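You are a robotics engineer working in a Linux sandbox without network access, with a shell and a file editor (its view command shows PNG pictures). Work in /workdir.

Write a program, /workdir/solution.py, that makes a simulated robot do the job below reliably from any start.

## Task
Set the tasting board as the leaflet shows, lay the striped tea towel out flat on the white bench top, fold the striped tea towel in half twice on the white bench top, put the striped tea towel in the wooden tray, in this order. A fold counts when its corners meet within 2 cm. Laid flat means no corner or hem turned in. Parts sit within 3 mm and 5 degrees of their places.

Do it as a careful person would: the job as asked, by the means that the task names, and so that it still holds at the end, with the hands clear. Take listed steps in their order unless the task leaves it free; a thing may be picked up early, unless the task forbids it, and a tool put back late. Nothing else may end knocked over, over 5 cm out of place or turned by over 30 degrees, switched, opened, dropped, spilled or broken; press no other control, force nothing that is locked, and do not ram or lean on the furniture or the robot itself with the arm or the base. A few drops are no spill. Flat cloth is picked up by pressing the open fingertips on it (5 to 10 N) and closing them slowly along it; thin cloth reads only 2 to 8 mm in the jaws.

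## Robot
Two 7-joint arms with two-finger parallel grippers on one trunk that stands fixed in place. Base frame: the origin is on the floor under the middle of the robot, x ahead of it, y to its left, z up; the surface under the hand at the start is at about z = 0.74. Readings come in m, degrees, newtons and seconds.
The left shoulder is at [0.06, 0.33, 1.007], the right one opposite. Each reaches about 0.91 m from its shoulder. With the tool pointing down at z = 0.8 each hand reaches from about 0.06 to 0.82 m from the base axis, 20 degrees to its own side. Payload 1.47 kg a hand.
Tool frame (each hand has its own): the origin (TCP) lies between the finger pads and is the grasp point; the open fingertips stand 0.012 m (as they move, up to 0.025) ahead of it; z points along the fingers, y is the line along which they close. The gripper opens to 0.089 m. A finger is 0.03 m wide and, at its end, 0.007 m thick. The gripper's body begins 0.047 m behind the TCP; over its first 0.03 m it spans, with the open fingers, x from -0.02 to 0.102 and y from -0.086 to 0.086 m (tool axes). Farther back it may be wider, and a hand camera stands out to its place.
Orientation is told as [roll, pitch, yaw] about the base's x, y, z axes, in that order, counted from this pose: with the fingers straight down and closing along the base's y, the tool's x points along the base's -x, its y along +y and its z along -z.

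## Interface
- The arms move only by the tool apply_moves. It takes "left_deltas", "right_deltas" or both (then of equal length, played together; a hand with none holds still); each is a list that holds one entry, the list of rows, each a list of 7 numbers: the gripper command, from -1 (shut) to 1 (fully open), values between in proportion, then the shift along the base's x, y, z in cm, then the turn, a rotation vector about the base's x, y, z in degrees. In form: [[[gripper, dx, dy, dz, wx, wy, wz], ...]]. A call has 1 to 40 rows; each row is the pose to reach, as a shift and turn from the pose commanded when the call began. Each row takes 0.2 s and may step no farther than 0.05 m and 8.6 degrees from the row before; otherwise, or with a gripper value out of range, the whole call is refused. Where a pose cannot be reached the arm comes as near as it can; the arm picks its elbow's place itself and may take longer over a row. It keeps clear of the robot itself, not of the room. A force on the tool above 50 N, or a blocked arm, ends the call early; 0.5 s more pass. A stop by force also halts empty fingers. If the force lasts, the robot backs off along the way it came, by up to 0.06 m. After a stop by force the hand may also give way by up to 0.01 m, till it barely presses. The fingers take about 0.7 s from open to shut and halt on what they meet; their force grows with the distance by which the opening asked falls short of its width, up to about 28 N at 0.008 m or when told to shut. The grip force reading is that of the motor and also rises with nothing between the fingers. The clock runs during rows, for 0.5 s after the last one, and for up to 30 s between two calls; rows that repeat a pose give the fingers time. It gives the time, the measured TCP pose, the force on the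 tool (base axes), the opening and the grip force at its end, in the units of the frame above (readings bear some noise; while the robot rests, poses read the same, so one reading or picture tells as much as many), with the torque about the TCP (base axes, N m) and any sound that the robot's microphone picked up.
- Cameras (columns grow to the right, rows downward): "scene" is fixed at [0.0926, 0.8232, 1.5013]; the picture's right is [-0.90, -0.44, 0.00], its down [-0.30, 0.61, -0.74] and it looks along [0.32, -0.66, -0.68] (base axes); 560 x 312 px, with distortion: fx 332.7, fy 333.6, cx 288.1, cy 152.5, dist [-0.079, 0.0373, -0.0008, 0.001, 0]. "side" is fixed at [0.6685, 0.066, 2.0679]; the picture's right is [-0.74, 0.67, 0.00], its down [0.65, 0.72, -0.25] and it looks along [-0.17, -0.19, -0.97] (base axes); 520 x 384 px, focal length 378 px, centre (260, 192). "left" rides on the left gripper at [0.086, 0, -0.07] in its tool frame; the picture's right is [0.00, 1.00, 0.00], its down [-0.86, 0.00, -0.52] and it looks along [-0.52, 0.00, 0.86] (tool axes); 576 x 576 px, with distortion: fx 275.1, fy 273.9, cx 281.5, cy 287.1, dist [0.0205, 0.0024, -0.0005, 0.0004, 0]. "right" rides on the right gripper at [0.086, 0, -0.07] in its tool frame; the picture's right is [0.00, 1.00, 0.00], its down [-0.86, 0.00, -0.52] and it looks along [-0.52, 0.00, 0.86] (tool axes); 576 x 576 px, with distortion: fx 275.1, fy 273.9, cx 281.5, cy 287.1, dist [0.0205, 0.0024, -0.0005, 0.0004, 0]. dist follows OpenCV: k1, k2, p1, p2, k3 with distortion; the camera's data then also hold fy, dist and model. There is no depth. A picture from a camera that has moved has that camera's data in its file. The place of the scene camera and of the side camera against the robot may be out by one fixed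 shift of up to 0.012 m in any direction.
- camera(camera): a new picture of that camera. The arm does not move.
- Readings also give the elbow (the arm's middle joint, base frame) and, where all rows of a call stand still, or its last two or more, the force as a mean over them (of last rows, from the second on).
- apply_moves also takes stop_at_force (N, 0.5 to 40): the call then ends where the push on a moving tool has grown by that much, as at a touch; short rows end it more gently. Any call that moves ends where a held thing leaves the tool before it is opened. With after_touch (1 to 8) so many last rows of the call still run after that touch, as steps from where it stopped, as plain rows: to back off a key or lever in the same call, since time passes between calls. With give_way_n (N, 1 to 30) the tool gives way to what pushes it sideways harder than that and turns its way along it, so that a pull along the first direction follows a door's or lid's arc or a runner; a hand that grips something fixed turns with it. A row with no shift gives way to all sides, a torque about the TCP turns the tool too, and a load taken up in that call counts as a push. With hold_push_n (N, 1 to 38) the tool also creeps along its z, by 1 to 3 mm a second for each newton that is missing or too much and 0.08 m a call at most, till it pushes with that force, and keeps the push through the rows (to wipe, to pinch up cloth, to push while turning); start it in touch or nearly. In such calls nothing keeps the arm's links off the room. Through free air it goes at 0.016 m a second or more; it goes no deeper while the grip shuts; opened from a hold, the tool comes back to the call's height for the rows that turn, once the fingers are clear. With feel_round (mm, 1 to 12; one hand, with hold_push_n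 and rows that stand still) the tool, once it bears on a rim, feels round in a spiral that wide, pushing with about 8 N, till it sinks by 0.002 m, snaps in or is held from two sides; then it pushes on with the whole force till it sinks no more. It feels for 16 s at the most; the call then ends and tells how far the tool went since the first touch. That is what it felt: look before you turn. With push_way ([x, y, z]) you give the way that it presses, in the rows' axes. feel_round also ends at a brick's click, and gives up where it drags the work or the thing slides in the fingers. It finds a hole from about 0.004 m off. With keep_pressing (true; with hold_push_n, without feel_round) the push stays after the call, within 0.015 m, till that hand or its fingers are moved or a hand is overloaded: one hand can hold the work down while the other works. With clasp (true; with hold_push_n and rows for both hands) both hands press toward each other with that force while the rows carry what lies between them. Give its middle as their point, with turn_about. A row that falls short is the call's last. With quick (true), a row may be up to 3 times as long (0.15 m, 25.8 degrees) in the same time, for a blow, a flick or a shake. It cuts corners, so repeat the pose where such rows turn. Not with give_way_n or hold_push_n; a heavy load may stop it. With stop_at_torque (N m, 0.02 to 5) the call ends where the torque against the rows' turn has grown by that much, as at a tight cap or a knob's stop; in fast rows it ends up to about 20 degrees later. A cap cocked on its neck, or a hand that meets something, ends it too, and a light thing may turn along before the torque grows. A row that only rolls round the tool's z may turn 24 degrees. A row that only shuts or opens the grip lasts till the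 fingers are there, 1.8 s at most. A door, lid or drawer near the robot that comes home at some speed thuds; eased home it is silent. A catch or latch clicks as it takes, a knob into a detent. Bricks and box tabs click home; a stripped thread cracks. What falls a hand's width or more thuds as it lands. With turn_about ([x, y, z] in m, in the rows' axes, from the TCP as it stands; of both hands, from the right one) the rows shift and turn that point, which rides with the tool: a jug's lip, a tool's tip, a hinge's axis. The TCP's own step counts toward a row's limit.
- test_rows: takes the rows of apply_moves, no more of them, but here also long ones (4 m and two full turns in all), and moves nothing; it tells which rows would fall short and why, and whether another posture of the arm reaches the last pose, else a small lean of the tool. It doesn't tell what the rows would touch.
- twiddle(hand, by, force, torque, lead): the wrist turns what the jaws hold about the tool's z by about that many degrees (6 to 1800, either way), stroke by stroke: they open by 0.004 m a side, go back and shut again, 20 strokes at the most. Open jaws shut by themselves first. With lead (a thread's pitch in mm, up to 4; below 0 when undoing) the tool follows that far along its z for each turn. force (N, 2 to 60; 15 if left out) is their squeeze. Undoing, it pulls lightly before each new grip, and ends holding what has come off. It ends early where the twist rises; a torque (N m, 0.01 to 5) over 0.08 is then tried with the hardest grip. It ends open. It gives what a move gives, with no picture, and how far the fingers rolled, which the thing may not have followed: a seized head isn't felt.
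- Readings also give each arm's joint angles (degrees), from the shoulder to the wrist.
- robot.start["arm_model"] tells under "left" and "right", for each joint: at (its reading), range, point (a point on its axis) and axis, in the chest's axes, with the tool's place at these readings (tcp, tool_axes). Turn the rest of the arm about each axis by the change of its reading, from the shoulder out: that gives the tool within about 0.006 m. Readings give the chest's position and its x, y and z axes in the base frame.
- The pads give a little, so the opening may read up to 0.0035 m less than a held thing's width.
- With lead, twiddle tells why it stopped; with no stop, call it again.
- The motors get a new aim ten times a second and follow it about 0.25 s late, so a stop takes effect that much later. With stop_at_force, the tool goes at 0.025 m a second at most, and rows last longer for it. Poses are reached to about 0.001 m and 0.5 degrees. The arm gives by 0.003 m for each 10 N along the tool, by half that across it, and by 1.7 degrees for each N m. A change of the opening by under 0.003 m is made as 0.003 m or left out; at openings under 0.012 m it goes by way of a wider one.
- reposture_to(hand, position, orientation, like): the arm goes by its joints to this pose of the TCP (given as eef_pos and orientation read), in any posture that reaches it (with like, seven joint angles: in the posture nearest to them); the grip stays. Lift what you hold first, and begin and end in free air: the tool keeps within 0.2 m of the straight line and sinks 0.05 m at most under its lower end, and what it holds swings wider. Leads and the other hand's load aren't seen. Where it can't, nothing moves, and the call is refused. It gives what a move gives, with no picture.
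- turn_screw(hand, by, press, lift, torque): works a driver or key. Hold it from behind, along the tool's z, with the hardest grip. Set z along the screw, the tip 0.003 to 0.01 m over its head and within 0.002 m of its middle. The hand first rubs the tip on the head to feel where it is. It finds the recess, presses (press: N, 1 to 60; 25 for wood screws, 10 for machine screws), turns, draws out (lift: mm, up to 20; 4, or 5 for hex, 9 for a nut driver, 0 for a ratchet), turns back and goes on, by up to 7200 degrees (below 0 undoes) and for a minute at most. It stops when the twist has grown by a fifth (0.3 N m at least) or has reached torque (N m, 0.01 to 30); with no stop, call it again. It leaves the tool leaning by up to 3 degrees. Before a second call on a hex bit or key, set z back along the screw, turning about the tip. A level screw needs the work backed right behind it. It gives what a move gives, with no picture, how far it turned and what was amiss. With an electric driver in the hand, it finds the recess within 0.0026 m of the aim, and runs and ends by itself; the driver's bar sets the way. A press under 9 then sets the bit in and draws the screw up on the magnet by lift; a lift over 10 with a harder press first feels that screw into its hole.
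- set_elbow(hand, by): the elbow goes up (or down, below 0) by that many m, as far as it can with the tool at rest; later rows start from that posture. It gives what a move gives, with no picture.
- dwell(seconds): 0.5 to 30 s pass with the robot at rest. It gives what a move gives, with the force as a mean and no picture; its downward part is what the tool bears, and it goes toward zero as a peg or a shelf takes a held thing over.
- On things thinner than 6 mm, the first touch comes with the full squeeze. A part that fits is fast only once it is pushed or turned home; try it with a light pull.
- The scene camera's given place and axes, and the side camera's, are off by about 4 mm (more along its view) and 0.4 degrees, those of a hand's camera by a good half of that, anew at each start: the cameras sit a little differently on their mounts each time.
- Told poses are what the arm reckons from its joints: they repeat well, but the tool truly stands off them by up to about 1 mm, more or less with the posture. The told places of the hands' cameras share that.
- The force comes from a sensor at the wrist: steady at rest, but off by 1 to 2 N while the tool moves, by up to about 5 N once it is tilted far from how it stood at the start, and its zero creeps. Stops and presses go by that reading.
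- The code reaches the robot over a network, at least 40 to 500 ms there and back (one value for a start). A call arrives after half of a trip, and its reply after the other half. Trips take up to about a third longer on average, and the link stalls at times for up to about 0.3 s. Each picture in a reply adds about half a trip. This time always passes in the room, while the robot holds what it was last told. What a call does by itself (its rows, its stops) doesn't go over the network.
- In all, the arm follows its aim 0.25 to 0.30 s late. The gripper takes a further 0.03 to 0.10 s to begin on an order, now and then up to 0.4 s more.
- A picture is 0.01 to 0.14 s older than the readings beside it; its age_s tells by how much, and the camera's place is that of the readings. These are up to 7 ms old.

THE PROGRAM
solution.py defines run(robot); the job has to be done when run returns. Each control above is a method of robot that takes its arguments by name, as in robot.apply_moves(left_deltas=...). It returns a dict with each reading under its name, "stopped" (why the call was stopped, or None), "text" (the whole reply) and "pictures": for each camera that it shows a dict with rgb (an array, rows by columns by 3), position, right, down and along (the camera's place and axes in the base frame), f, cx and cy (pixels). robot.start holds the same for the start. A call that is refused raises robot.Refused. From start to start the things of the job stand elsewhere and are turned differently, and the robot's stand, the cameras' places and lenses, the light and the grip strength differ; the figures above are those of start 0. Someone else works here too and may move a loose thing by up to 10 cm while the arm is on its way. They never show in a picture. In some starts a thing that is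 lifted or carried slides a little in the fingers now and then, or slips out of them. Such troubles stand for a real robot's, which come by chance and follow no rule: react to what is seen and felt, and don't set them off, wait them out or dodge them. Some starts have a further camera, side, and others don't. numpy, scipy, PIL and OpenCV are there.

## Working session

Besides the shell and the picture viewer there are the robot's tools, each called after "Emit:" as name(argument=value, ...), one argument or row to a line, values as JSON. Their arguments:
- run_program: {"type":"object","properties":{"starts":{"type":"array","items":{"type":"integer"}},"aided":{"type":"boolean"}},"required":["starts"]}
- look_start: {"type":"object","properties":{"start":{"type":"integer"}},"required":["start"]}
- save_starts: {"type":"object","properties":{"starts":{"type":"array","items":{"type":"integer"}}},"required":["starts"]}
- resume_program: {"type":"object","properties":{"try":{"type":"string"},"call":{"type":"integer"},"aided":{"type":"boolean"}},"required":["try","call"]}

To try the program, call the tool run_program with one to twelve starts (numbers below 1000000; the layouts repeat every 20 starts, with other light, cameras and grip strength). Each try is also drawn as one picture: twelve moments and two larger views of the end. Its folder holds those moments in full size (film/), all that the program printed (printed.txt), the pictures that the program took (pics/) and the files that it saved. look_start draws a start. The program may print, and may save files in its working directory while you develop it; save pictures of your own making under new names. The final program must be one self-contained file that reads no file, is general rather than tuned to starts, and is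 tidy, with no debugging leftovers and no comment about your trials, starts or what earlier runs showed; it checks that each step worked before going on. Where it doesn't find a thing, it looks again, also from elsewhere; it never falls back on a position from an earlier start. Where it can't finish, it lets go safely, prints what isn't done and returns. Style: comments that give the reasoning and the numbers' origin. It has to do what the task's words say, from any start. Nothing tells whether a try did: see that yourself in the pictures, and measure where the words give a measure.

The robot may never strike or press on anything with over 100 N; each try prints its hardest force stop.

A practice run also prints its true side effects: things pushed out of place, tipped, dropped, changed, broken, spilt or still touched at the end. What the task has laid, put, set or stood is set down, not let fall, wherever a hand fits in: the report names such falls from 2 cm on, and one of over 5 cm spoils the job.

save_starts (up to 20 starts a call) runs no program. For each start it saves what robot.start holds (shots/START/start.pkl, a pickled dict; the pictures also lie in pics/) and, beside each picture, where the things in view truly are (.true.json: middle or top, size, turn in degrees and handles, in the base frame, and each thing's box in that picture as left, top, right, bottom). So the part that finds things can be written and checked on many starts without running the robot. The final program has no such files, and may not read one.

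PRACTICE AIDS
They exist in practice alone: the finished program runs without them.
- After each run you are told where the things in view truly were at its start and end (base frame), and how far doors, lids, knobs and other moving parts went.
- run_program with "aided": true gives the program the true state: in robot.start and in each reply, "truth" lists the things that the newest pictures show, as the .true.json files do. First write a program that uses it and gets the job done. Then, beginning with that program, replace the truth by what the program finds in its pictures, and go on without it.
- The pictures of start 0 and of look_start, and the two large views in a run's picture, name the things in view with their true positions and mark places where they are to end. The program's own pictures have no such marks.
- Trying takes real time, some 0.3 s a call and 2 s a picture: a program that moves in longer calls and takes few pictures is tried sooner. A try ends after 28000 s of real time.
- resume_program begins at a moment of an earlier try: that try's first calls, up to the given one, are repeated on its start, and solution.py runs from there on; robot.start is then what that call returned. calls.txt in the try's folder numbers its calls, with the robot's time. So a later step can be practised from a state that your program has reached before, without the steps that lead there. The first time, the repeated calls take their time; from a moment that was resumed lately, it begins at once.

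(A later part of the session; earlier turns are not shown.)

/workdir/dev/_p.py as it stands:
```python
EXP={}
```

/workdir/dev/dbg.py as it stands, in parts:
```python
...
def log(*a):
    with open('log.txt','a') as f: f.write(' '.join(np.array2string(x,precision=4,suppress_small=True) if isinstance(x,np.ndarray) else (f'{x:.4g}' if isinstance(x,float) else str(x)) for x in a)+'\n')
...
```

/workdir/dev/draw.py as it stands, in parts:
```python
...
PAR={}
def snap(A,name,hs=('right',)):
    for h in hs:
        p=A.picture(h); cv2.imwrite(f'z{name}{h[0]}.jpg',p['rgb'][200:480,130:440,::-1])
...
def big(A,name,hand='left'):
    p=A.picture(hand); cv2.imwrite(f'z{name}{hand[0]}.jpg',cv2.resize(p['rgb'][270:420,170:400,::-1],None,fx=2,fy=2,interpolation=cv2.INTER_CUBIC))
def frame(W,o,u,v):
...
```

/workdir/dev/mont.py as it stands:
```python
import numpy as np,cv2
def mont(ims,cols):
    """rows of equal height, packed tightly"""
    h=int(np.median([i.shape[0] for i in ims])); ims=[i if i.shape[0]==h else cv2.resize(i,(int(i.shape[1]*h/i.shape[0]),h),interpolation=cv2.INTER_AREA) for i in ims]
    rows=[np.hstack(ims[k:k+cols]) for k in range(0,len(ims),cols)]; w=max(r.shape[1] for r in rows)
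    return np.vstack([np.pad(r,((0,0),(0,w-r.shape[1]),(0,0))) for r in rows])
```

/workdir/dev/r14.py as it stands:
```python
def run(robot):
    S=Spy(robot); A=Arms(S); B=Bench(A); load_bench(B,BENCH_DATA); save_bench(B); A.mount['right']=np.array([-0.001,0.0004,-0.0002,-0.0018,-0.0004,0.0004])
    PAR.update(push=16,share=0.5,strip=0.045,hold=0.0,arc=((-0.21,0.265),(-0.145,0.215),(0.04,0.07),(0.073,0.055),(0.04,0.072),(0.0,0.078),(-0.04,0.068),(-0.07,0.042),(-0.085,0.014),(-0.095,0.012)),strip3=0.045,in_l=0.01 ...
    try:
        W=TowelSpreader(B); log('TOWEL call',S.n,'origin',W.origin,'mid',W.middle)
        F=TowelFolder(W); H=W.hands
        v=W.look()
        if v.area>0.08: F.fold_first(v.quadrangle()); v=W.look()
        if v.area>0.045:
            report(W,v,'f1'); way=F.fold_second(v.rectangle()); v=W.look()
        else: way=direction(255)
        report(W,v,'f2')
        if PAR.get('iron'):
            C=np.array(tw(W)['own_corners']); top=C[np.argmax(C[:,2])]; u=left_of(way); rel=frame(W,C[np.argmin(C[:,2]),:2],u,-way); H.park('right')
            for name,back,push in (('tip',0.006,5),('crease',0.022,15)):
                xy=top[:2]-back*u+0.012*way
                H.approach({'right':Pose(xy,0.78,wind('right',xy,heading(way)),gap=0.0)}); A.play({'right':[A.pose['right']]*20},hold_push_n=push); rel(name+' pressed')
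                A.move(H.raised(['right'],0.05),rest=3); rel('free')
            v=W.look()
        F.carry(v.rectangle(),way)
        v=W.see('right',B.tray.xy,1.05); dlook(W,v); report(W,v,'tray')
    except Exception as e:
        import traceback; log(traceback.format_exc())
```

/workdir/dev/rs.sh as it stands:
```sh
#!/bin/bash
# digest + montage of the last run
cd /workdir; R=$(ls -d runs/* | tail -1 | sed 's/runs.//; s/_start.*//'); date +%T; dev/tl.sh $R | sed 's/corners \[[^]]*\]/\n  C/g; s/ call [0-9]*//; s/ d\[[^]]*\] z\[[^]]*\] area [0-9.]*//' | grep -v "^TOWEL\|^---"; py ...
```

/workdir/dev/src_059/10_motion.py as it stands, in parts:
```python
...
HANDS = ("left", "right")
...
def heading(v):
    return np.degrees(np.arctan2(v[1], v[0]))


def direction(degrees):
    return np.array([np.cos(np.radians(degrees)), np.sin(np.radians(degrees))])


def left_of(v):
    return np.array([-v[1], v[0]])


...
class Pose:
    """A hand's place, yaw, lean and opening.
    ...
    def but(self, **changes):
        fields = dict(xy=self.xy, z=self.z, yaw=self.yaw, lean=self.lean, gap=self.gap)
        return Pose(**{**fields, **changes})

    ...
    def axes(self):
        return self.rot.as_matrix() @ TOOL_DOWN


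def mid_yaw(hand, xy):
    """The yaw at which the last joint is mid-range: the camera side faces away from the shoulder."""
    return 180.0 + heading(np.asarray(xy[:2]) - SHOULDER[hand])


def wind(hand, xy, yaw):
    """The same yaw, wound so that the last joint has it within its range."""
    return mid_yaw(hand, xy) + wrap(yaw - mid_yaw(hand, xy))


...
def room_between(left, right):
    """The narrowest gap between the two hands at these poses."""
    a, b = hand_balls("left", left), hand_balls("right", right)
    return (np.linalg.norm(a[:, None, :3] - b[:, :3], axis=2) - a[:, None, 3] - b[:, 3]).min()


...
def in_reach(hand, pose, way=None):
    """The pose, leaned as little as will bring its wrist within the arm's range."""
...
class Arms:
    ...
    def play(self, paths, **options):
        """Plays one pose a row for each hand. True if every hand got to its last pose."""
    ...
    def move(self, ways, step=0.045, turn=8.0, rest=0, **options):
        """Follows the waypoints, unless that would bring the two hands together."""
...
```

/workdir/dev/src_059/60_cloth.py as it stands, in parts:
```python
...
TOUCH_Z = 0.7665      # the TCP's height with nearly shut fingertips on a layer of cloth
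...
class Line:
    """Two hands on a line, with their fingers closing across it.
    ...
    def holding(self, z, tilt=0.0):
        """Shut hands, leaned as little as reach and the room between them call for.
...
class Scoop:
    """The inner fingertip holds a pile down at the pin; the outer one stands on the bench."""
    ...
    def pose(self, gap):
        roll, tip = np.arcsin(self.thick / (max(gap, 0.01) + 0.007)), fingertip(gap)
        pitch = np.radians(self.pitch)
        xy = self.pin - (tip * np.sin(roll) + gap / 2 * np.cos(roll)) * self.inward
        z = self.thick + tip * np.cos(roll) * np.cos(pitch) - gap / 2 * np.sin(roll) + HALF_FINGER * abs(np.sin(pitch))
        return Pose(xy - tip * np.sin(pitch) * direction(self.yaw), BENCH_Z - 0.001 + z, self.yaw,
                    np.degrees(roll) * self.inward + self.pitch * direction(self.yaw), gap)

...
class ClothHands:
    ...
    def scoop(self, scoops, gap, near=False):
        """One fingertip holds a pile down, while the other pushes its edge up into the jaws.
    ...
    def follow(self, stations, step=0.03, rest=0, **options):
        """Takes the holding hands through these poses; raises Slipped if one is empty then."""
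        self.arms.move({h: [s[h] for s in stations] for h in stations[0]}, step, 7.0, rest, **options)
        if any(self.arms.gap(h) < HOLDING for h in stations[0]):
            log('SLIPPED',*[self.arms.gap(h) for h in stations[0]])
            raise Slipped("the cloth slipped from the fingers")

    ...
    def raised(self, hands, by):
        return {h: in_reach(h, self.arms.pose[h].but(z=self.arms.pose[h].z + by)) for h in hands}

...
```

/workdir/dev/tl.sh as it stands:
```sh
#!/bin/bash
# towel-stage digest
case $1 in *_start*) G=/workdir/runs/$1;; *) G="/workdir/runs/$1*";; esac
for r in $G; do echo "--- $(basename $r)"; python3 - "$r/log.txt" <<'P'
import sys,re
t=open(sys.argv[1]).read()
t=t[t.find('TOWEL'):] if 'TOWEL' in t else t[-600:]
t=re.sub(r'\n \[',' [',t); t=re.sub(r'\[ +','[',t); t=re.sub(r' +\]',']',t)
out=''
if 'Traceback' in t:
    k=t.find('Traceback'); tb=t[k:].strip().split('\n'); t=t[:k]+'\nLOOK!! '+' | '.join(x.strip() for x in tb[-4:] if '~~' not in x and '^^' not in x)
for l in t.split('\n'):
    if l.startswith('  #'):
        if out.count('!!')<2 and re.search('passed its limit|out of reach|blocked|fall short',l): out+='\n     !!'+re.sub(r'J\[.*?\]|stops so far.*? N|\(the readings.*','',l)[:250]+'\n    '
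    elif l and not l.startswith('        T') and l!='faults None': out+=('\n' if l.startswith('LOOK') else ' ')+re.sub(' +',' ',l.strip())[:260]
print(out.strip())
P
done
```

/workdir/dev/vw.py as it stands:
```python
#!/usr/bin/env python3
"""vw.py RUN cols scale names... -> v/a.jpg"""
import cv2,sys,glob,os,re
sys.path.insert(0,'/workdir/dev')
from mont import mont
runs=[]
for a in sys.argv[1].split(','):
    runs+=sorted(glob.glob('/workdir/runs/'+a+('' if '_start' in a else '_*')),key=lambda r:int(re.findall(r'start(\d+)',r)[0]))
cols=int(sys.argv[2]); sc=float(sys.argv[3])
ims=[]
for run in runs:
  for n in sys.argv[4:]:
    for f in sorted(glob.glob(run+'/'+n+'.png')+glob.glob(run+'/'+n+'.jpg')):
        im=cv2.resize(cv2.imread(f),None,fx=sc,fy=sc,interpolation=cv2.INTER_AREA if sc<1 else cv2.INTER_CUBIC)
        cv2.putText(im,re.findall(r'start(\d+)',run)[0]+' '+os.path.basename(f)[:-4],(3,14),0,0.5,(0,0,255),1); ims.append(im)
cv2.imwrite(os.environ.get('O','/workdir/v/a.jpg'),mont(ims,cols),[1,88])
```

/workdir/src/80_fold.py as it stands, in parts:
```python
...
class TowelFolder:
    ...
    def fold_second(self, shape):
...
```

```bash
cd /workdir && ls runs/060_start8 | head -30; ls runs/060_start8/*.py 2>/dev/null; sed -n '/def fold_second/,/def carry/p' dev/src_059/80_fold.py; dev/tl.sh 060
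```

```text
bench.pkl
c002_right.pkl
c019_right.pkl
c025_left.pkl
c026_right.pkl
c028_left.pkl
c029_right.pkl
c031_left.pkl
c032_right.pkl
c035_left.pkl
c036_right.pkl
c041_right.pkl
c047_right.pkl
c049_right.pkl
c052_right.pkl
c057_right.pkl
calls.txt
film
film.png
log.txt
o01.jpg
o02.jpg
o03.jpg
o04.jpg
pics
printed.txt
solution.py
z1l.jpg
z1r.jpg
z2l.jpg
runs/060_start8/solution.py
    def fold_second(self, shape):
        out = shape.axes[0] * np.sign(shape.axes[0, 1])
        way, half, strip = -left_of(out), shape.size[0] / 2, PAR['strip']
        pin = shape.xy + (half - strip) * out - PAR['off'] * way
        spine = shape.xy - (half + HALF_FINGER - PAR['lap']) * out - PAR['off_r'] * way
        rel=frame(self,shape.xy+half*out,way,out); rel('before')
        self.hands.park("right")
        self.hands.scoop({"left": Scoop(pin, -out, wind("left", pin, heading(way) + 180.0), 0.002, PAR['hold'])}, strip + 0.01)
        poses = self.hands.plan({"right": self.hands.pinch_choices("right", spine, [heading(out)], 0.05)})
        if not poses:
            raise Failed("the towel's middle is out of reach")
        self.hands.pinch(poses)
        rel('shut'); big(self.arms,'1'); big(self.arms,'1','right')
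        skew = wrap(heading(pin - spine) - heading(out))
        line = Line((pin + spine) / 2, heading(pin - spine), dist(pin, spine) + PAR['slack'], {"left": 90.0 - skew, "right": -skew})
        def at(middle, up, tilt=0.0):
            poses = line.but(middle=middle).holding(TOUCH_Z + up, tilt)
            return {**poses, "left": poses["left"].but(gap=PAR['hold'])}
        self.hands.follow([at(line.middle, 0.05), at(line.middle, 0.175)], step=0.02, rest=1); rel('top'); log(self.arms.gap('left'),self.arms.gap('right')); snap(self.arms,'2',HANDS)
        end = line.middle + 0.075 * way
        stations = [at(end - back * way, up, tilt) for back, up, tilt in PAR['track']]
        self.hands.follow(stations[:1], step=0.025)
        self.arms.settle(stations[0])
        self.hands.follow(stations[1:], step=0.017, rest=1); rel=frame(self,shape.xy+half*out-0.072*way,way,out); rel('end'); big(self.arms,'3'); big(self.arms,'3','right')
        self.unroll({"left": out}, strip)
        self.tip_over(["right"], way, 0.025); rel('off'); big(self.arms,'5'); big(self.arms,'5','right')
        return -out

    def unroll(self, ways, strip):
        """Lets go of scooped edges; the finger ahead makes room for them to spring flat."""
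        poses = {h: self.arms.pose[h] for h in ways}
        self.arms.play({h: [in_reach(h, p.but(gap=gap, xy=p.xy + gap / 2 * ways[h])) for gap in (strip + 0.005) * np.array([0.33, 0.67, 1, 1])]
                        for h, p in poses.items()})
        self.arms.move(self.hands.raised(ways, 0.04), step=0.02, rest=1)

    def carry(self, shape, way):
--- 060_start8
TOWEL call 0 origin [0.3164 -0.3572] mid 0.185
LOOK 1 call 2 open 1.0 top 0.747 d[292 293 396 397 490 495] z[7 6 1 1] area 0.1128 pinched 0.0029 0.0029 corners [0.588 -0.039 0.765] (-96,83,13) (125,-56,-4) (112,-83,-5) (-143,56,-3) corners [0.551 -0.085 0.746] (-127,77,0) (128,-72,3) (127,-77,-1) (-128,71,-3)
LOOK 2 call 19 open 0.51 top 0.755 d[294 295 6 6 296 293] z[7 9 5 2] area 0.05704 RES f1 pairs 8 7 all 296 fit [196. 292.] box [201. 296.] corners [0.551 -0.085 0.746] (-126,77,1) (128,-71,3) (127,-77,-1) (-128,71,-4)
LOOK before (-296,0,7) (-2,0,9) (0,-5,5) (-295,-6,2) pitch -10 down l t2.0 z-1.0 F14 s0.25 r t0.8 z-0.6 F14 s0.21 scooped 0.0125 0.0067
LOOK shut (-256,-4,13) (-3,1,9) (-1,-5,5) (-253,-15,3)
LOOK top (-221,-11,60) (-4,2,9) (-2,-3,5) (-292,-43,1) 0.0136 0.0061
LOOK end (-81,-13,28) (-7,10,9) (-4,5,4) (-224,-124,1)
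LOOK off (-57,-10,26) (-7,10,9) (-4,5,4) (-224,-124,1)
LOOK 3 call 41 open 0.35 top 0.769 d[54 255 6 203 55 255] z[26 9 4 1] area 0.03772 RES f2 pairs 204 8 all 255 fit [195. 210.] box [201. 235.] corners [0.603 -0.146 0.75] (24,9,16) (77,1,-1) (77,-5,-6) (-178,-6,-9)
LOOK before (-19,17,26) (-71,29,9) (-73,24,4) (164,-70,1) down r t4.5 z-2.5 F12 s0.81 stop 0.0029 scooped 0.0029
LOOK shut (-22,17,12) (-54,28,9) (-56,23,4) (132,-68,1)
LOOK lifted (-10,17,18) (-31,28,13) (-28,25,9) (69,-70,179) 0.0029
LOOK hanging (-5,39,1) (-73,40,1) (24,30,8) (55,-110,188)
LOOK laid (-59,26,1) (-120,31,1) (-17,35,16) (196,-92,6)
LOOK off (-60,26,1) (-121,31,1) (-18,35,15) (200,-93,6)
LOOK 4 call 57 open 0.32 top 0.793 d[61 253 103 286 43 344] z[1 1 15 6] area 0.03418 NOT WHOLE RES tray pairs 286 104 all 344 fit [141. 297.] box [151. 321.] corners [0.604 -0.374 0.746] (60,26,-5) (121,31,-5) (18,35,9) (-200,-93,0)
```

```bash
cd /workdir && sed -n '/def fold_second/,/def carry/p' runs/060_start8/solution.py; grep -n "PAR.update" runs/060_start8/solution.py; dev/tl.sh 058 | sed -n 4,12p;  dev/tl.sh 057 | sed -n 4,12p
```

```text
    def fold_second(self, shape):
        out = shape.axes[0] * np.sign(shape.axes[0, 1])
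        way = -left_of(out)
        strip = PAR['strip']
        reach, half = shape.size[1] / 2 - strip, shape.size[0] / 2
        aside = {"left": half - PAR['in_l'], "right": PAR['in_r'] - half}
        yaw = heading(out) + 180.0
        scoops = {h: Scoop(shape.xy - reach * way + aside[h] * out, way, yaw, *how)
                  for h, how in (("left", (0.002, PAR['hold'])), ("right", (0.0008, 0.0)))}
        while min(room_between(*(s.pose(g) for s in scoops.values())) for g in (strip + 0.01, 0.0)) < 0.01:
            scoops["right"].pitch -= 2.0
        rel=frame(self,shape.xy+shape.size[1]/2*way+shape.size[0]/2*out,way,out); rel('before'); log('pitch',scoops['right'].pitch)
        self.hands.scoop(scoops, strip + 0.01)
        rel('shut'); big(self.arms,'1'); big(self.arms,'1','right')
        line = Line(shape.xy, heading(out), aside["left"] - aside["right"], dict.fromkeys(HANDS, 180.0))
        middle = shape.xy + (aside["left"] + aside["right"]) / 2 * out
        def at(share, up):
            poses = line.but(middle=middle + share * reach * way).holding(TOUCH_Z + up)
            return {h: p.but(xy=p.xy - 0.025 * p.axes[:2, 2], gap=scoops[h].hold) for h, p in poses.items()}
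        self.hands.follow([at(*s) for s in PAR['arc'][:3]], step=0.02); rel('top'); log(self.arms.gap('left'),self.arms.gap('right')); snap(self.arms,'2',HANDS)
        self.hands.follow([at(*s) for s in PAR['arc'][3:]], step=0.015, rest=1); rel('end'); big(self.arms,'3'); big(self.arms,'3','right')
        self.unroll(dict.fromkeys(HANDS, way), strip); rel('off'); big(self.arms,'5'); big(self.arms,'5','right')
        return -out

    def unroll(self, ways, strip):
        """Lets go of scooped edges; the finger ahead makes room for them to spring flat."""
        poses = {h: self.arms.pose[h] for h in ways}
        self.arms.play({h: [in_reach(h, p.but(gap=gap, xy=p.xy + gap / 2 * ways[h])) for gap in (strip + 0.005) * np.array([0.33, 0.67, 1, 1])]
                        for h, p in poses.items()})
        self.arms.move(self.hands.raised(ways, 0.04), step=0.02, rest=1)

    def carry(self, shape, way):
1921:    PAR.update(push=16,share=0.5,strip=0.045,hold=0.013,shift=0.002,skew=0.003,arc=((-0.92,0.025),(-0.66,0.055),(-0.3,0.07),(0.05,0.065),(0.34,0.04),(0.5,0.018),(0.58,0.012),(0.72,0.012)),strip3=0.045,in_l=0.013,in_r=0.009); PAR.update(EXP)
LOOK 2 call 19 open 0.51 top 0.755 d[295 296 5 4 296 295] z[7 10 5 2] area 0.0569 RES f1 pairs 6 7 all 296 fit [196. 291.] box [201. 295.] corners [0.552 -0.084 0.746] (-126,76,1) (129,-72,4) (127,-77,-1) (-128,73,-4)
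LOOK before (-295,0,7) (-1,0,10) (0,-5,5) (-296,-4,2) pitch -10 down l t2.0 z-1.1 F13 s0.14 r t0.8 z-0.8 F14 s0.27 scooped 0.0125 0.0049
LOOK shut (-255,-2,11) (-2,1,10) (-1,-5,5) (-253,-8,5)
LOOK top (-152,-4,84) (-3,1,10) (-2,-4,5) (-151,-12,78) 0.0113 0.0049
LOOK end (-60,-11,25) (-3,1,10) (-2,-4,5) (-58,-20,15)
LOOK off (27,-15,5) (-3,1,9) (-2,-4,4) (1,-23,21)
LOOK 3 call 41 open 0.27 top 0.773 d[34 20 5 28 31 25] z[5 9 4 21] area 0.02961 RES f2 pairs 32 7 all 34 fit [153. 198.] box [158. 209.] corners [0.68 -0.168 0.75] (16,-15,-5) (-2,14,-1) (-3,9,-6) (-11,-9,11)
LOOK tip pressed (28,-11,8) (0,7,2) (0,0,1) (11,-18,4)
LOOK free (28,-11,5) (-1,5,8) (0,0,4) (7,-19,16)
LOOK 2 call 19 open 0.51 top 0.754 d[295 295 5 3 296 295] z[8 10 5 3] area 0.05696 RES f1 pairs 6 7 all 296 fit [196. 291.] box [201. 296.] corners [0.552 -0.084 0.746] (-127,76,2) (129,-72,4) (127,-76,-1) (-128,73,-3)
LOOK before (-296,0,8) (0,1,10) (0,-5,5) (-295,-3,3) pitch -10 down l t3.0 z-1.1 F13 s0.09 r t3.0 z-1.9 F13 s-0.10 down l t2.2 z-1.1 F17 s0.32 r t1.8 z-1.2 F15 s0.07 down l t1.8 z-1.1 F17 s0.34 r t0.9 z-0.9 F16 s0.22 down l t1.5 z-1.0 F16 s0.35 r t0.4 z-0.6 F15 s0.21 down l t1.2 z-1.1 F17 s0.44 r t-0.2 z-0.2 F15 s0.45 scooped 0.0081 0.0043
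LOOK shut (-247,-6,13) (-3,0,10) (-2,-5,5) (-245,-11,1)
LOOK top (-151,-2,86) (-4,1,10) (-3,-5,5) (-150,-10,75) 0.0081 0.0043
LOOK end (-45,-2,24) (-4,1,9) (-2,-5,5) (-41,-10,13)
LOOK off (27,-4,5) (-3,1,6) (-2,-5,3) (5,-10,24)
LOOK 3 call 45 open 0.29 top 0.764 d[30 9 6 23 29 14] z[5 6 3 24] area 0.0292 RES f2 pairs 30 7 all 30 fit [150. 195.] box [156. 199.] corners [0.684 -0.164 0.75] (17,-10,-5) (-5,10,-4) (-7,4,-7) (-4,-4,14)
LOOK before (0,-20,5) (-6,10,6) (0,8,3) (6,2,24) down r t6.0 z-2.1 F13 s-0.00 down r t5.0 z-1.6 F16 s0.21 down r t4.4 z-1.0 F16 s0.25 down r t3.9 z-0.8 F16 s0.27 down r t3.5 z-0.5 F16 s0.27 scooped 0.0072
LOOK shut (-1,-21,5) (-4,10,5) (1,9,3) (4,3,24)
```

```bash
cd /workdir && cp -r src dev/src_061 && cp dev/src_058/80_fold.py src/80_fold.py && python3 - <<'E'
import re
p='src/80_fold.py'; s=open(p).read()
a=s.index('    def fold_second'); b=s.index('    def carry')
s=s[:a]+'''    def fold_second(self, shape):
        out = shape.axes[0] * np.sign(shape.axes[0, 1])
        way = -left_of(out)
        strip = PAR['strip']
        reach, half = shape.size[1] / 2 - strip, shape.size[0] / 2
        aside = {"left": half - PAR['in_l'], "right": PAR['in_r'] - half}
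        line = Line(shape.xy + (aside["left"] + aside["right"]) / 2 * out, heading(out),
                    aside["left"] - aside["right"], {"left": 180.0, "right": 0.0})
        scoops = {h: Scoop(shape.xy - reach * way + aside[h] * out, way, line.heading + line.flips[h], thick)
                  for h, thick in (("left", 0.002), ("right", 0.0008))}
        rel=frame(self,shape.xy+shape.size[1]/2*way+shape.size[0]/2*out,way,out); rel('before'); log('room',room_between(*(s.pose(strip+0.01) for s in scoops.values())),'yaw',scoops['right'].yaw-mid_yaw('right',scoops['right'].pin))
        self.hands.scoop(scoops, strip + 0.01)
        rel('shut'); big(self.arms,'1'); big(self.arms,'1','right')
        def at(share, up):
            poses = line.but(middle=line.middle + share * reach * way).holding(TOUCH_Z + up)
            return {h: p.but(xy=p.xy - 0.025 * p.axes[:2, 2]) for h, p in poses.items()}
        self.hands.follow([at(*s) for s in PAR['arc'][:3]], step=0.02); rel('top'); log(self.arms.gap('left'),self.arms.gap('right')); snap(self.arms,'2',HANDS)
        self.hands.follow([at(*s) for s in PAR['arc'][3:]], step=0.015, rest=1); rel('end'); big(self.arms,'3'); big(self.arms,'3','right')
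        self.unroll(dict.fromkeys(HANDS, way), strip, rel); rel('off'); big(self.arms,'5'); big(self.arms,'5','right')
        return -out

    def unroll(self, ways, strip, rel=lambda n: 0):
        """Lets go of scooped edges; the finger ahead makes room, the one behind tips them over."""
        poses = {h: self.arms.pose[h] for h in ways}
        gap = strip + 0.005
        self.arms.play({h: [in_reach(h, p.but(gap=g, xy=p.xy + g / 2 * ways[h])) for g in gap * np.array([0.33, 0.67, 1, 1])]
                        for h, p in poses.items()})
        rel('open')
        self.arms.move({h: in_reach(h, p.but(gap=gap, xy=p.xy + (gap / 2 + PAR['sweep']) * ways[h])) for h, p in poses.items()}, step=0.012)
        rel('swept'); big(self.arms,'4',list(ways)[0]); big(self.arms,'4','right')
        self.arms.move(self.hands.raised(ways, 0.04), step=0.02, rest=1)

'''+s[b:]
open(p,'w').write(s)
p='dev/r14.py'; s=open(p).read()
s=re.sub(r"PAR.update\(push=16.*?PAR.update\(EXP\)","PAR.update(push=16,strip=0.045,sweep=0.035,arc=((-0.92,0.025),(-0.66,0.055),(-0.3,0.07),(0.05,0.065),(0.34,0.04),(0.5,0.018),(0.58,0.012),(0.72,0.012)),strip3=0.045,in_l=0.045,in_r=0.009); PAR.update(EXP)",s)
s=s.replace('direction(255)','direction(240)')
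a=s.index("        if PAR.get('iron')"); b=s.index("        F.carry")
s=s[:a]+s[b:]
open(p,'w').write(s)
E
cat dev/r14.py; ./mk.sh dev/draw.py dev/_bench.py dev/_p.py dev/r14.py
```

```text
def run(robot):
    S=Spy(robot); A=Arms(S); B=Bench(A); load_bench(B,BENCH_DATA); save_bench(B); A.mount['right']=np.array([-0.001,0.0004,-0.0002,-0.0018,-0.0004,0.0004])
    PAR.update(push=16,strip=0.045,sweep=0.035,arc=((-0.92,0.025),(-0.66,0.055),(-0.3,0.07),(0.05,0.065),(0.34,0.04),(0.5,0.018),(0.58,0.012),(0.72,0.012)),strip3=0.045,in_l=0.045,in_r=0.009); PAR.update(EXP)
    try:
        W=TowelSpreader(B); log('TOWEL call',S.n,'origin',W.origin,'mid',W.middle)
        F=TowelFolder(W); H=W.hands
        v=W.look()
        if v.area>0.08: F.fold_first(v.quadrangle()); v=W.look()
        if v.area>0.045:
            report(W,v,'f1'); way=F.fold_second(v.rectangle()); v=W.look()
        else: way=direction(240)
        report(W,v,'f2')
        F.carry(v.rectangle(),way)
        v=W.see('right',B.tray.xy,1.05); dlook(W,v); report(W,v,'tray')
    except Exception as e:
        import traceback; log(traceback.format_exc())
```

Emit:
resume_program(
  try="032_start8",
  call=175,
  aided=true,
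)

```text
start 8: the program ran to its end; ended at 593 s after 62 calls; force stops 0; side effects: none; picture: runs/062_start8/film.png
truly, at the start (base frame, m): tasting board middle [0.524, 0.118, 0.749], turned 106.0 degrees; brewing cup middle [0.497, 0.322, 0.768], turned -82.0 degrees; china lid middle [0.433, 0.419, 0.754], turned 178.0 degrees; tasting bowl middle [0.361, 0.05, 0.759], turned -70.0 degrees; tasting bowl middle [0.383, 0.283, 0.759], turned 55.0 degrees; tasting bowl middle [0.608, 0.324, 0.759], turned -44.0 degrees; striped tea towel middle [0.513, -0.127, 0.759], its own corners [[0.415, -0.148, 0.741], [0.499, -0.173, 0.741], [0.575, -0.02, 0.742], [0.468, -0.05, 0.741]], 21% lying open; white bench top top [0.646, -0.11, 0.74], turned -90.0 degrees; towel tray top [0.486, -0.47, 0.745], turned -90.0 degrees; leaflet middle [0.84, 0.258, 0.873], turned -93.0 degrees
truly, at the end (base frame, m): tasting board middle [0.523, 0.118, 0.749], turned 106.0 degrees; brewing cup middle [0.499, 0.073, 0.779], turned -79.0 degrees; china lid middle [0.499, 0.073, 0.814], turned -180.0 degrees; tasting bowl middle [0.546, 0.162, 0.771], turned -46.0 degrees; tasting bowl middle [0.567, 0.093, 0.771], turned -178.0 degrees; tasting bowl middle [0.479, 0.142, 0.771], turned 45.0 degrees; striped tea towel middle [0.484, -0.465, 0.749], its own corners [[0.576, -0.526, 0.759], [0.577, -0.551, 0.755], [0.582, -0.541, 0.75], [0.578, -0.505, 0.759]], 29% lying open; white bench top top [0.646, -0.11, 0.74], turned -90.0 degrees; towel tray top [0.475, -0.47, 0.745], turned -90.0 degrees; wooden tray middle [0.475, -0.47, 0.752], turned -90.0 degrees
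```

```bash
cd /workdir && dev/rs.sh 5 0.6 'z[1345]l' 'z[1345]r' 'o0[3-6]'
```

```text
17:10:20
LOOK 1 open 1.0 top 0.747 pinched 0.0029 0.0029 
  C (-96,80,10) (124,-60,-3) (117,-76,-5) (-144,55,-3) 
  C (-127,76,2) (129,-71,4) (126,-76,-1) (-129,72,-4)
LOOK 2 open 0.51 top 0.754 RES f1 pairs 8 8 all 295 fit [196. 292.] box [200. 297.] 
  C (-126,76,2) (129,-71,4) (126,-76,-1) (-129,72,-4)
LOOK before (-295,1,8) (-1,0,10) (-1,-5,5) (-296,-4,2) room 0.01043 yaw -143.1 down l t2.0 z-1.0 F14 s0.10 r t0.8 z-0.1 F14 s0.51 scooped 0.0128 0.0081
LOOK shut (-259,-4,3) (-2,-4,10) (-2,-9,5) (-261,-12,1)
LOOK top (-179,-5,67) (-2,-3,10) (-2,-9,5) (-192,-18,54) 0.0049 0.0055
LOOK end (-74,-3,18) (12,-5,9) (11,-10,4) (-89,-15,8)
LOOK open (-16,-6,17) (12,-5,9) (12,-10,4) (-90,-22,18)
LOOK swept (19,-12,16) (46,-18,9) (46,-22,4) (-51,-17,8)
LOOK off (19,-12,16) (46,-18,9) (46,-22,4) (-47,-17,28)
LOOK 3 open 0.29 top 0.768 RES f2 pairs 68 7 all 96 fit [159. 196.] box [163. 200.] 
  C (5,3,2) (26,-15,-5) (23,-19,-10) (-55,32,14)
LOOK before (-6,-2,16) (-7,-30,9) (-2,-30,4) (14,62,28) down r t4.5 z-0.7 F13 s-0.14 scooped 0.0116
LOOK shut (-5,-3,16) (-8,-29,9) (-2,-30,4) (15,62,28)
LOOK lifted (-4,5,28) (-1,-23,19) (10,-14,10) (-5,32,34) 0.0084
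LOOK hanging (-5,3,40) (2,-26,31) (7,-16,23) (-4,37,45)
LOOK laid (2,5,20) (1,-20,15) (-4,-10,10) (0,25,19)
LOOK off (2,5,19) (1,-20,15) (-4,-10,10) (0,26,19)
LOOK 4 open 0.29 top 0.767 RES tray pairs 21 12 all 46 fit [147. 192.] box [170. 202.] 
  C (-2,5,3) (-1,-20,-1) (4,-10,-6) (0,26,3)
```

```bash
cd /workdir && ls runs | tail -2 && grep -n "#" runs/062_start8/log.txt | sed -n 22,45p | cut -c1-330
```

```text
061_start8
062_start8
32:  #22 517.2s/129 apply  l n9 [0.4208, -0.0577, 0.7706] [1.9, -0.1, -119.8] F[-1.0, 0.3, -1.1] g0.0548/0.1 J[31, 28, 15, 116, -13, 35, 116] r n9 [0.3506, -0.1815, 0.7706] [-0.8, -0.3, 60.1] F[-0.2, -0.4, -0.1] g0.0548/0.0 J[7, -2, 20, 159, 0, 22, 147] 
33:  #23 520.1s/139 apply {'hold_push_n': 16} l n10 [0.4227, -0.0583, 0.7621] [1.7, -0.3, -119.9] F[-3.98, 5.01, 12.63] g0.058/6.5 J[31, 29, 15, 115, -13, 34, 116] r n10 [0.3526, -0.1811, 0.7623] [-1.0, -0.3, 60.0] F[-2.4, -3.22, 13.74] g0.0571/4.3 J[7, 0, 19, 158, -2, 20, 149] 
35:  #24 523.8s/156 apply {'hold_push_n': 16} l n14 [0.44, -0.0714, 0.7658] [6.7, -0.1, -119.9] F[-8.07, 5.2, 15.31] g0.0128/19.4 J[34, 30, 13, 115, -16, 30, 119] r n14 [0.3748, -0.1911, 0.7663] [-3.5, -0.9, 60.4] F[-2.83, 1.63, 15.25] g0.0081/19.7 J[5, 1, 17, 157, -8, 19, 150] 
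38:  #25 camera left
39:  #26 camera right
40:  #27 527.2s/174 apply  l n7 [0.5047, -0.106, 0.8286] [2.5, -4.7, -120.4] F[-3.0, -3.2, -0.8] g0.0049/2.9 J[29, 36, 17, 91, -8, 49, 108] r n7 [0.4323, -0.2337, 0.8302] [-0.9, -4.0, 60.2] F[2.0, 3.7, -0.2] g0.0055/15.0 J[1, -4, 12, 148, 6, 32, 128] 
43:  #28 camera left
44:  #29 camera right
45:  #30 531.4s/195 apply  l n11 [0.5946, -0.1551, 0.7793] [8.1, -1.7, -119.8] F[-2.7, -1.7, -0.4] g0.0049/3.0 J[35, 58, 12, 61, -12, 52, 108] r n11 [0.524, -0.2818, 0.7778] [0.0, -0.1, 60.1] F[0.9, 2.5, 0.5] g0.0055/14.1 J[0, 17, 6, 129, -3, 32, 128] 
47:  #31 camera left
48:  #32 camera right
49:  #33 534.3s/209 apply  l n4 [0.6176, -0.1655, 0.7784] [13.8, -2.7, -119.8] F[-1.1, 0.8, -1.1] g0.0499/0.1 J[35, 60, 11, 61, -13, 45, 108] r n4 [0.5448, -0.2955, 0.7778] [0.0, -0.2, 60.0] F[-0.4, -0.1, -0.1] g0.0496/0.2 J[-1, 20, 5, 124, -3, 34, 126] 
51:  #34 536.2s/216 apply  l n4 [0.6487, -0.1829, 0.7788] [21.7, -4.3, -120.3] F[-1.5, 0.9, -0.6] g0.0499/0.1 J[35, 63, 10, 58, -14, 37, 108] r n4 [0.5749, -0.3125, 0.7778] [0.0, -0.2, 60.0] F[-0.5, -0.5, -0.5] g0.0496/0.2 J[-2, 24, 4, 118, -3, 37, 124] 
53:  #35 camera left
54:  #36 camera right
55:  #37 539.2s/229 apply  l n5 [0.6478, -0.1824, 0.8184] [21.7, -4.4, -120.3] F[-1.0, 0.9, -1.3] g0.0499/0.1 J[34, 59, 10, 59, -13, 40, 107] r n5 [0.5761, -0.3126, 0.8183] [0.0, -0.2, 60.0] F[-0.3, 0.0, -0.2] g0.0496/0.0 J[-2, 20, 5, 117, -2, 42, 123] 
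57:  #38 camera left
58:  #39 camera right
59:  #40 541.8s/234 apply  l n3 [0.6477, -0.1832, 0.8697] [21.7, -4.4, -120.3] F[-1.1, 0.8, -1.3] g0.0499/0.1 J[35, 55, 11, 57, -12, 45, 107] r n3 [0.5756, -0.3127, 0.8691] [0.0, -0.2, 60.0] F[-0.2, 0.1, -0.4] g0.0496/0.1 J[-2, 15, 5, 114, -1, 50, 122] 
60:  #41 543.5s/236 apply  l n4 [0.6812, -0.1205, 0.9488] [23.9, -4.6, -120.4] F[-1.0, 1.0, -1.3] g0.0499/0.1 J[26, 46, 15, 61, -11, 48, 101] 
61:  #42 548.8s/241 apply  l n18 [0.3333, 0.5531, 1.0187] [0.3, 0.2, -159.6] F[-1.1, 0.4, -0.8] g0.0887/0.0 J[-19, -25, -16, 132, -7, 72, -12] 
62:  #43 553.3s/245 apply  r n18 [0.5555, -0.1732, 1.1395] [-0.2, -0.3, 179.9] F[-0.49, -0.1, -0.14] g0.0884/0.2 J[1, 11, 19, 74, -3, 94, 20] 
63:  #44 camera right
68:  #45 556.6s/249 apply  r n8 [0.5462, -0.3329, 0.8996] [-4.2, -0.2, 136.8] F[-0.1, -0.2, 0.0] g0.0568/0.1 J[-9, 5, 7, 122, 3, 49, 39] 
```

View /workdir/v/a.jpg

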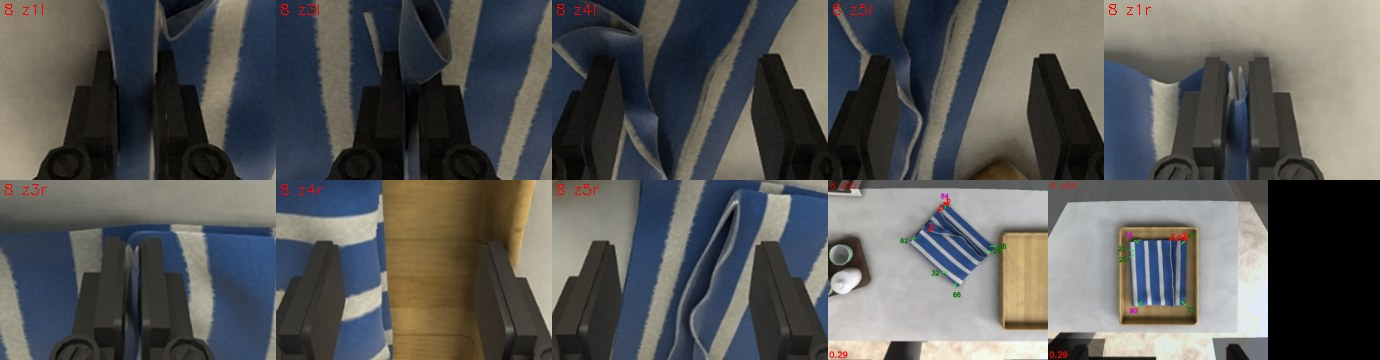

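```bash
cd /workdir && cp -r src dev/src_062 && python3 - <<'E'
import re
p='src/80_fold.py'; s=open(p).read()
a=s.index('    def fold_second'); b=s.index('    def carry')
s=s[:a]+'''    def fold_second(self, shape):
        out = shape.axes[0] * np.sign(shape.axes[0, 1])
        way = -left_of(out)
        strip = PAR['strip']
        reach, middle = shape.size[1] / 2 - strip, shape.xy + PAR['aside'] * out
        yaw = wind("right", middle, heading(out) + 180.0)
        rel=frame(self,shape.xy+shape.size[1]/2*way+shape.size[0]/2*out,way,out); rel('before')
        self.hands.scoop({"right": Scoop(middle - reach * way, way, yaw, 0.002)}, strip + 0.01)
        rel('shut'); big(self.arms,'1','right')
        def at(angle, up):
            c, s = direction(angle)
            pose = Pose(middle - reach * c * (1.0 if c > 0 else PAR['end']) * way, TOUCH_Z + up + PAR['high'] * reach * s, yaw,
                        -PAR['lean'] * max(0.0, -c) * way, 0.0)
            return {"right": pose.but(xy=pose.xy - 0.025 * pose.axes[:2, 2], z=pose.z - 0.025 * (1 + pose.axes[2, 2]))}
        self.hands.follow([at(a, 0.004) for a in (20, 45, 70, 90)], step=0.02); rel('top'); snap(self.arms,'2')
        self.hands.follow([at(a, 0.012) for a in (110, 135, 160, 180)], step=0.015, rest=1); rel('end'); snap(self.arms,'3')
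        self.unroll({"right": way}, strip); rel('off'); snap(self.arms,'5')
        return -out

    def unroll(self, ways, strip):
        """Lets go of scooped edges; the finger ahead makes room for them to spring flat."""
        poses = {h: self.arms.pose[h] for h in ways}
        self.arms.play({h: [in_reach(h, p.but(gap=gap, xy=p.xy + gap / 2 * ways[h])) for gap in (strip + 0.005) * np.array([0.33, 0.67, 1, 1])]
                        for h, p in poses.items()})
        self.arms.move(self.hands.raised(ways, 0.04), step=0.02, rest=1)

'''+s[b:]
open(p,'w').write(s)
p='dev/r14.py'; s=open(p).read()
s=re.sub(r"PAR.update\(push=16.*?PAR.update\(EXP\)","PAR.update(push=16,strip=0.045,aside=0.0,end=0.8,high=0.85,lean=0.0,strip3=0.045,carry=0); PAR.update(EXP)",s)
s=s.replace("        F.carry","        if not PAR['carry']: return\n        F.carry")
open(p,'w').write(s)
E
./mk.sh dev/draw.py dev/_bench.py dev/_p.py dev/r14.py
```

```text
(no output)
```

Emit:
resume_program(
  try="032_start8",
  call=175,
  aided=true,
)

```text
start 8: the program ran to its end; ended at 538 s after 34 calls; force stops 0; side effects: none; picture: runs/063_start8/film.png
truly, at the start (base frame, m): tasting board middle [0.524, 0.118, 0.749], turned 106.0 degrees; brewing cup middle [0.497, 0.322, 0.768], turned -82.0 degrees; china lid middle [0.433, 0.419, 0.754], turned 178.0 degrees; tasting bowl middle [0.361, 0.05, 0.759], turned -70.0 degrees; tasting bowl middle [0.383, 0.283, 0.759], turned 55.0 degrees; tasting bowl middle [0.608, 0.324, 0.759], turned -44.0 degrees; striped tea towel middle [0.513, -0.127, 0.759], its own corners [[0.415, -0.148, 0.741], [0.499, -0.173, 0.741], [0.575, -0.02, 0.742], [0.468, -0.05, 0.741]], 21% lying open; white bench top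 top [0.646, -0.11, 0.74], turned -90.0 degrees; towel tray top [0.486, -0.47, 0.745], turned -90.0 degrees; leaflet middle [0.84, 0.258, 0.873], turned -93.0 degrees
truly, at the end (base frame, m): tasting board middle [0.523, 0.118, 0.749], turned 106.0 degrees; brewing cup middle [0.499, 0.073, 0.779], turned -79.0 degrees; china lid middle [0.499, 0.073, 0.814], turned -180.0 degrees; tasting bowl middle [0.546, 0.162, 0.771], turned -46.0 degrees; tasting bowl middle [0.567, 0.093, 0.771], turned -178.0 degrees; tasting bowl middle [0.479, 0.142, 0.771], turned 45.0 degrees; striped tea towel middle [0.563, -0.199, 0.747], its own corners [[0.613, -0.129, 0.76], [0.681, -0.156, 0.75], [0.678, -0.162, 0.745], [0.601, -0.13, 0.759]], 27% lying open; white bench top top [0.646, -0.11, 0.74], turned -90.0 degrees; towel tray top [0.486, -0.47, 0.745], turned -90.0 degrees
```

```bash
cd /workdir && dev/rs.sh 5 0.8 'z[1235]r' 'o0[3-6]'
```

```text
17:25:18
LOOK 1 open 1.0 top 0.747 pinched 0.0029 0.0023 
  C (-113,93,3) (129,-64,0) (117,-89,-1) (-134,60,-1) 
  C (-126,76,2) (129,-72,4) (126,-77,-1) (-128,73,-4)
LOOK 2 open 0.51 top 0.754 RES f1 pairs 7 8 all 295 fit [196. 291.] box [201. 295.] 
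  C (-126,76,2) (129,-72,4) (126,-77,-1) (-128,73,-4)
LOOK before (-295,0,8) (0,0,10) (0,-6,5) (-295,-4,2) down r t2.0 z-0.5 F14 s0.04 scooped 0.0107
LOOK shut (-294,-9,1) (-1,0,10) (0,-6,5) (-293,-20,1)
LOOK top (-177,-33,48) (-1,0,10) (0,-6,5) (-163,-41,41)
LOOK end (-73,-6,19) (-1,1,9) (0,-6,5) (-85,-18,16)
LOOK off (-73,-10,20) (-1,1,10) (0,-6,5) (-83,-17,19)
LOOK 3 open 0.27 top 0.777 RES f2 pairs 12 8 all 85 fit [156. 196.] box [160. 200.] 
  C (-30,15,7) (38,-12,-3) (35,-18,-8) (-42,14,6)
```

View /workdir/v/a.jpg

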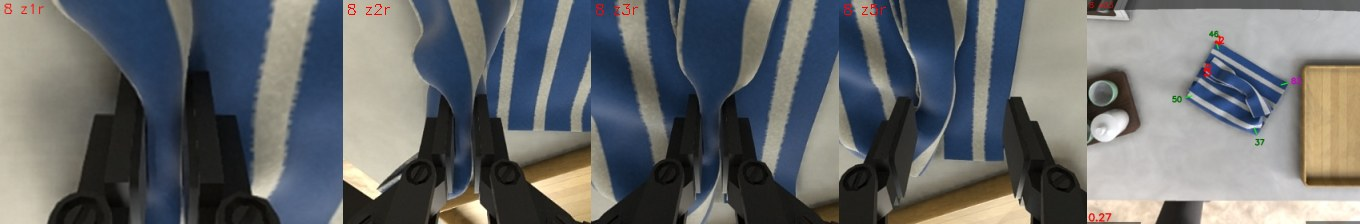

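```bash
cd /workdir && dev/tl.sh 061 | sed -n 4,30p | cut -c1-260; python3 dev/vw.py 061 5 0.7 'z[12345]l' 'z[2345]r' 'o0[3-4]'; dev/tl.sh 059 | sed -n 4,12p | cut -c1-260
```

```text
LOOK 2 call 19 open 0.51 top 0.754 d[295 295 5 4 296 294] z[7 10 5 3] area 0.05701 RES f1 pairs 6 7 all 296 fit [196. 291.] box [201. 296.] corners [0.552 -0.085 0.746] (-127,77,1) (128,-72,4) (126,-77,-1) (-128,73,-3)
LOOK before (-296,0,7) (-1,0,10) (0,-6,5) (-295,-4,3) pitch -10 down l t2.0 z-0.9 F13 s0.16 r t0.8 z-0.8 F14 s0.36 scooped 0.0081 0.0049
LOOK shut (-248,-4,15) (-4,1,10) (-2,-3,5) (-247,-8,6)
LOOK top (-174,1,273) (-148,-24,16) (-178,-41,5) (-174,-4,264) 0.0084 0.0049
LOOK hanging (-66,3,279) (-31,-15,24) (-65,-29,9) (-65,-1,270)
LOOK dragged (216,2,69) (10,-10,1) (-13,-38,1) (217,-1,60)
LOOK end (49,2,27) (9,-10,1) (-15,-39,1) (50,-2,18)
LOOK off (27,2,13) (8,-11,1) (-16,-41,1) (32,-1,5)
LOOK 3 call 48 open 0.29 top 0.763 d[23 63 39 6 61 26] z[13 1 1 5] area 0.0311 RES f2 pairs 10 39 all 63 fit [152. 202.] box [169. 221.] corners [0.428 -0.07 0.745] (18,11,8) (-4,3,-4) (-35,-20,-4) (22,6,0)
LOOK before (-15,-14,13) (-2,5,1) (28,29,1) (-11,-20,5) down r t4.5 z-1.3 F13 s0.24 scooped 0.0075
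LOOK shut (-14,-15,11) (-2,5,1) (26,29,1) (-9,-20,4)
LOOK lifted (-6,-3,18) (-2,-18,1) (4,26,39) (4,-6,17) 0.0032
LOOK hanging (-25,-8,25) (12,-12,6) (7,26,45) (5,-4,25)
LOOK laid (-16,-10,23) (10,-10,6) (15,29,6) (-7,-10,6)
LOOK off (-17,-11,24) (10,-10,6) (15,29,6) (-7,-10,6)
LOOK 4 call 63 open 0.26 top 0.776 d[27 45 39 10 51 17] z[24 6 6 6] area 0.0307 RES tray pairs 21 39 all 54 fit [166. 198.] box [176. 205.] corners [0.585 -0.418 0.75] (17,-11,13) (-10,-10,-5) (-15,29,-5) (7,-10,-5)
LOOK 2 call 19 open 0.51 top 0.753 d[294 295 4 4 294 296] z[9 10 5 2] area 0.0571 RES f1 pairs 8 6 all 296 fit [196. 292.] box [201. 296.] corners [0.553 -0.085 0.746] (-126,76,2) (128,-73,3) (126,-76,-2) (-129,73,-5)
LOOK before (-149,0,9) (146,0,10) (145,-4,5) (-150,-4,2) down l t2.0 z-0.9 F13 s0.33 stop 0.0093 scooped 0.0093 pinched 0.0041
LOOK shut (-136,-14,20) (142,-12,8) (142,-15,4) (-137,-12,2)
LOOK top (-120,-30,115) (31,-13,56) (2,-15,52) (-71,-18,89) 0.0049 0.0041
LOOK end (16,-12,16) (88,-7,1) (73,-8,1) (9,-12,3)
LOOK off (12,-10,13) (90,-4,1) (74,-5,1) (5,-12,3)
LOOK 3 call 52 open 0.27 top 0.769 d[78 69 16 7 62 85] z[13 1 1 3] area 0.02741 RES f2 pairs 12 16 all 85 fit [140. 191.] box [175. 198.] corners [0.529 -0.078 0.744] (-30,15,9) (40,-19,-3) (26,-12,-3) (-37,17,-1)
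LOOK before (1,33,13) (-2,-45,1) (-2,-29,1) (2,40,3) down r t4.5 z-1.0 F13 s0.08 scooped 0.0093
LOOK shut (3,35,12) (-4,-46,1) (-4,-31,1) (5,41,4)
```

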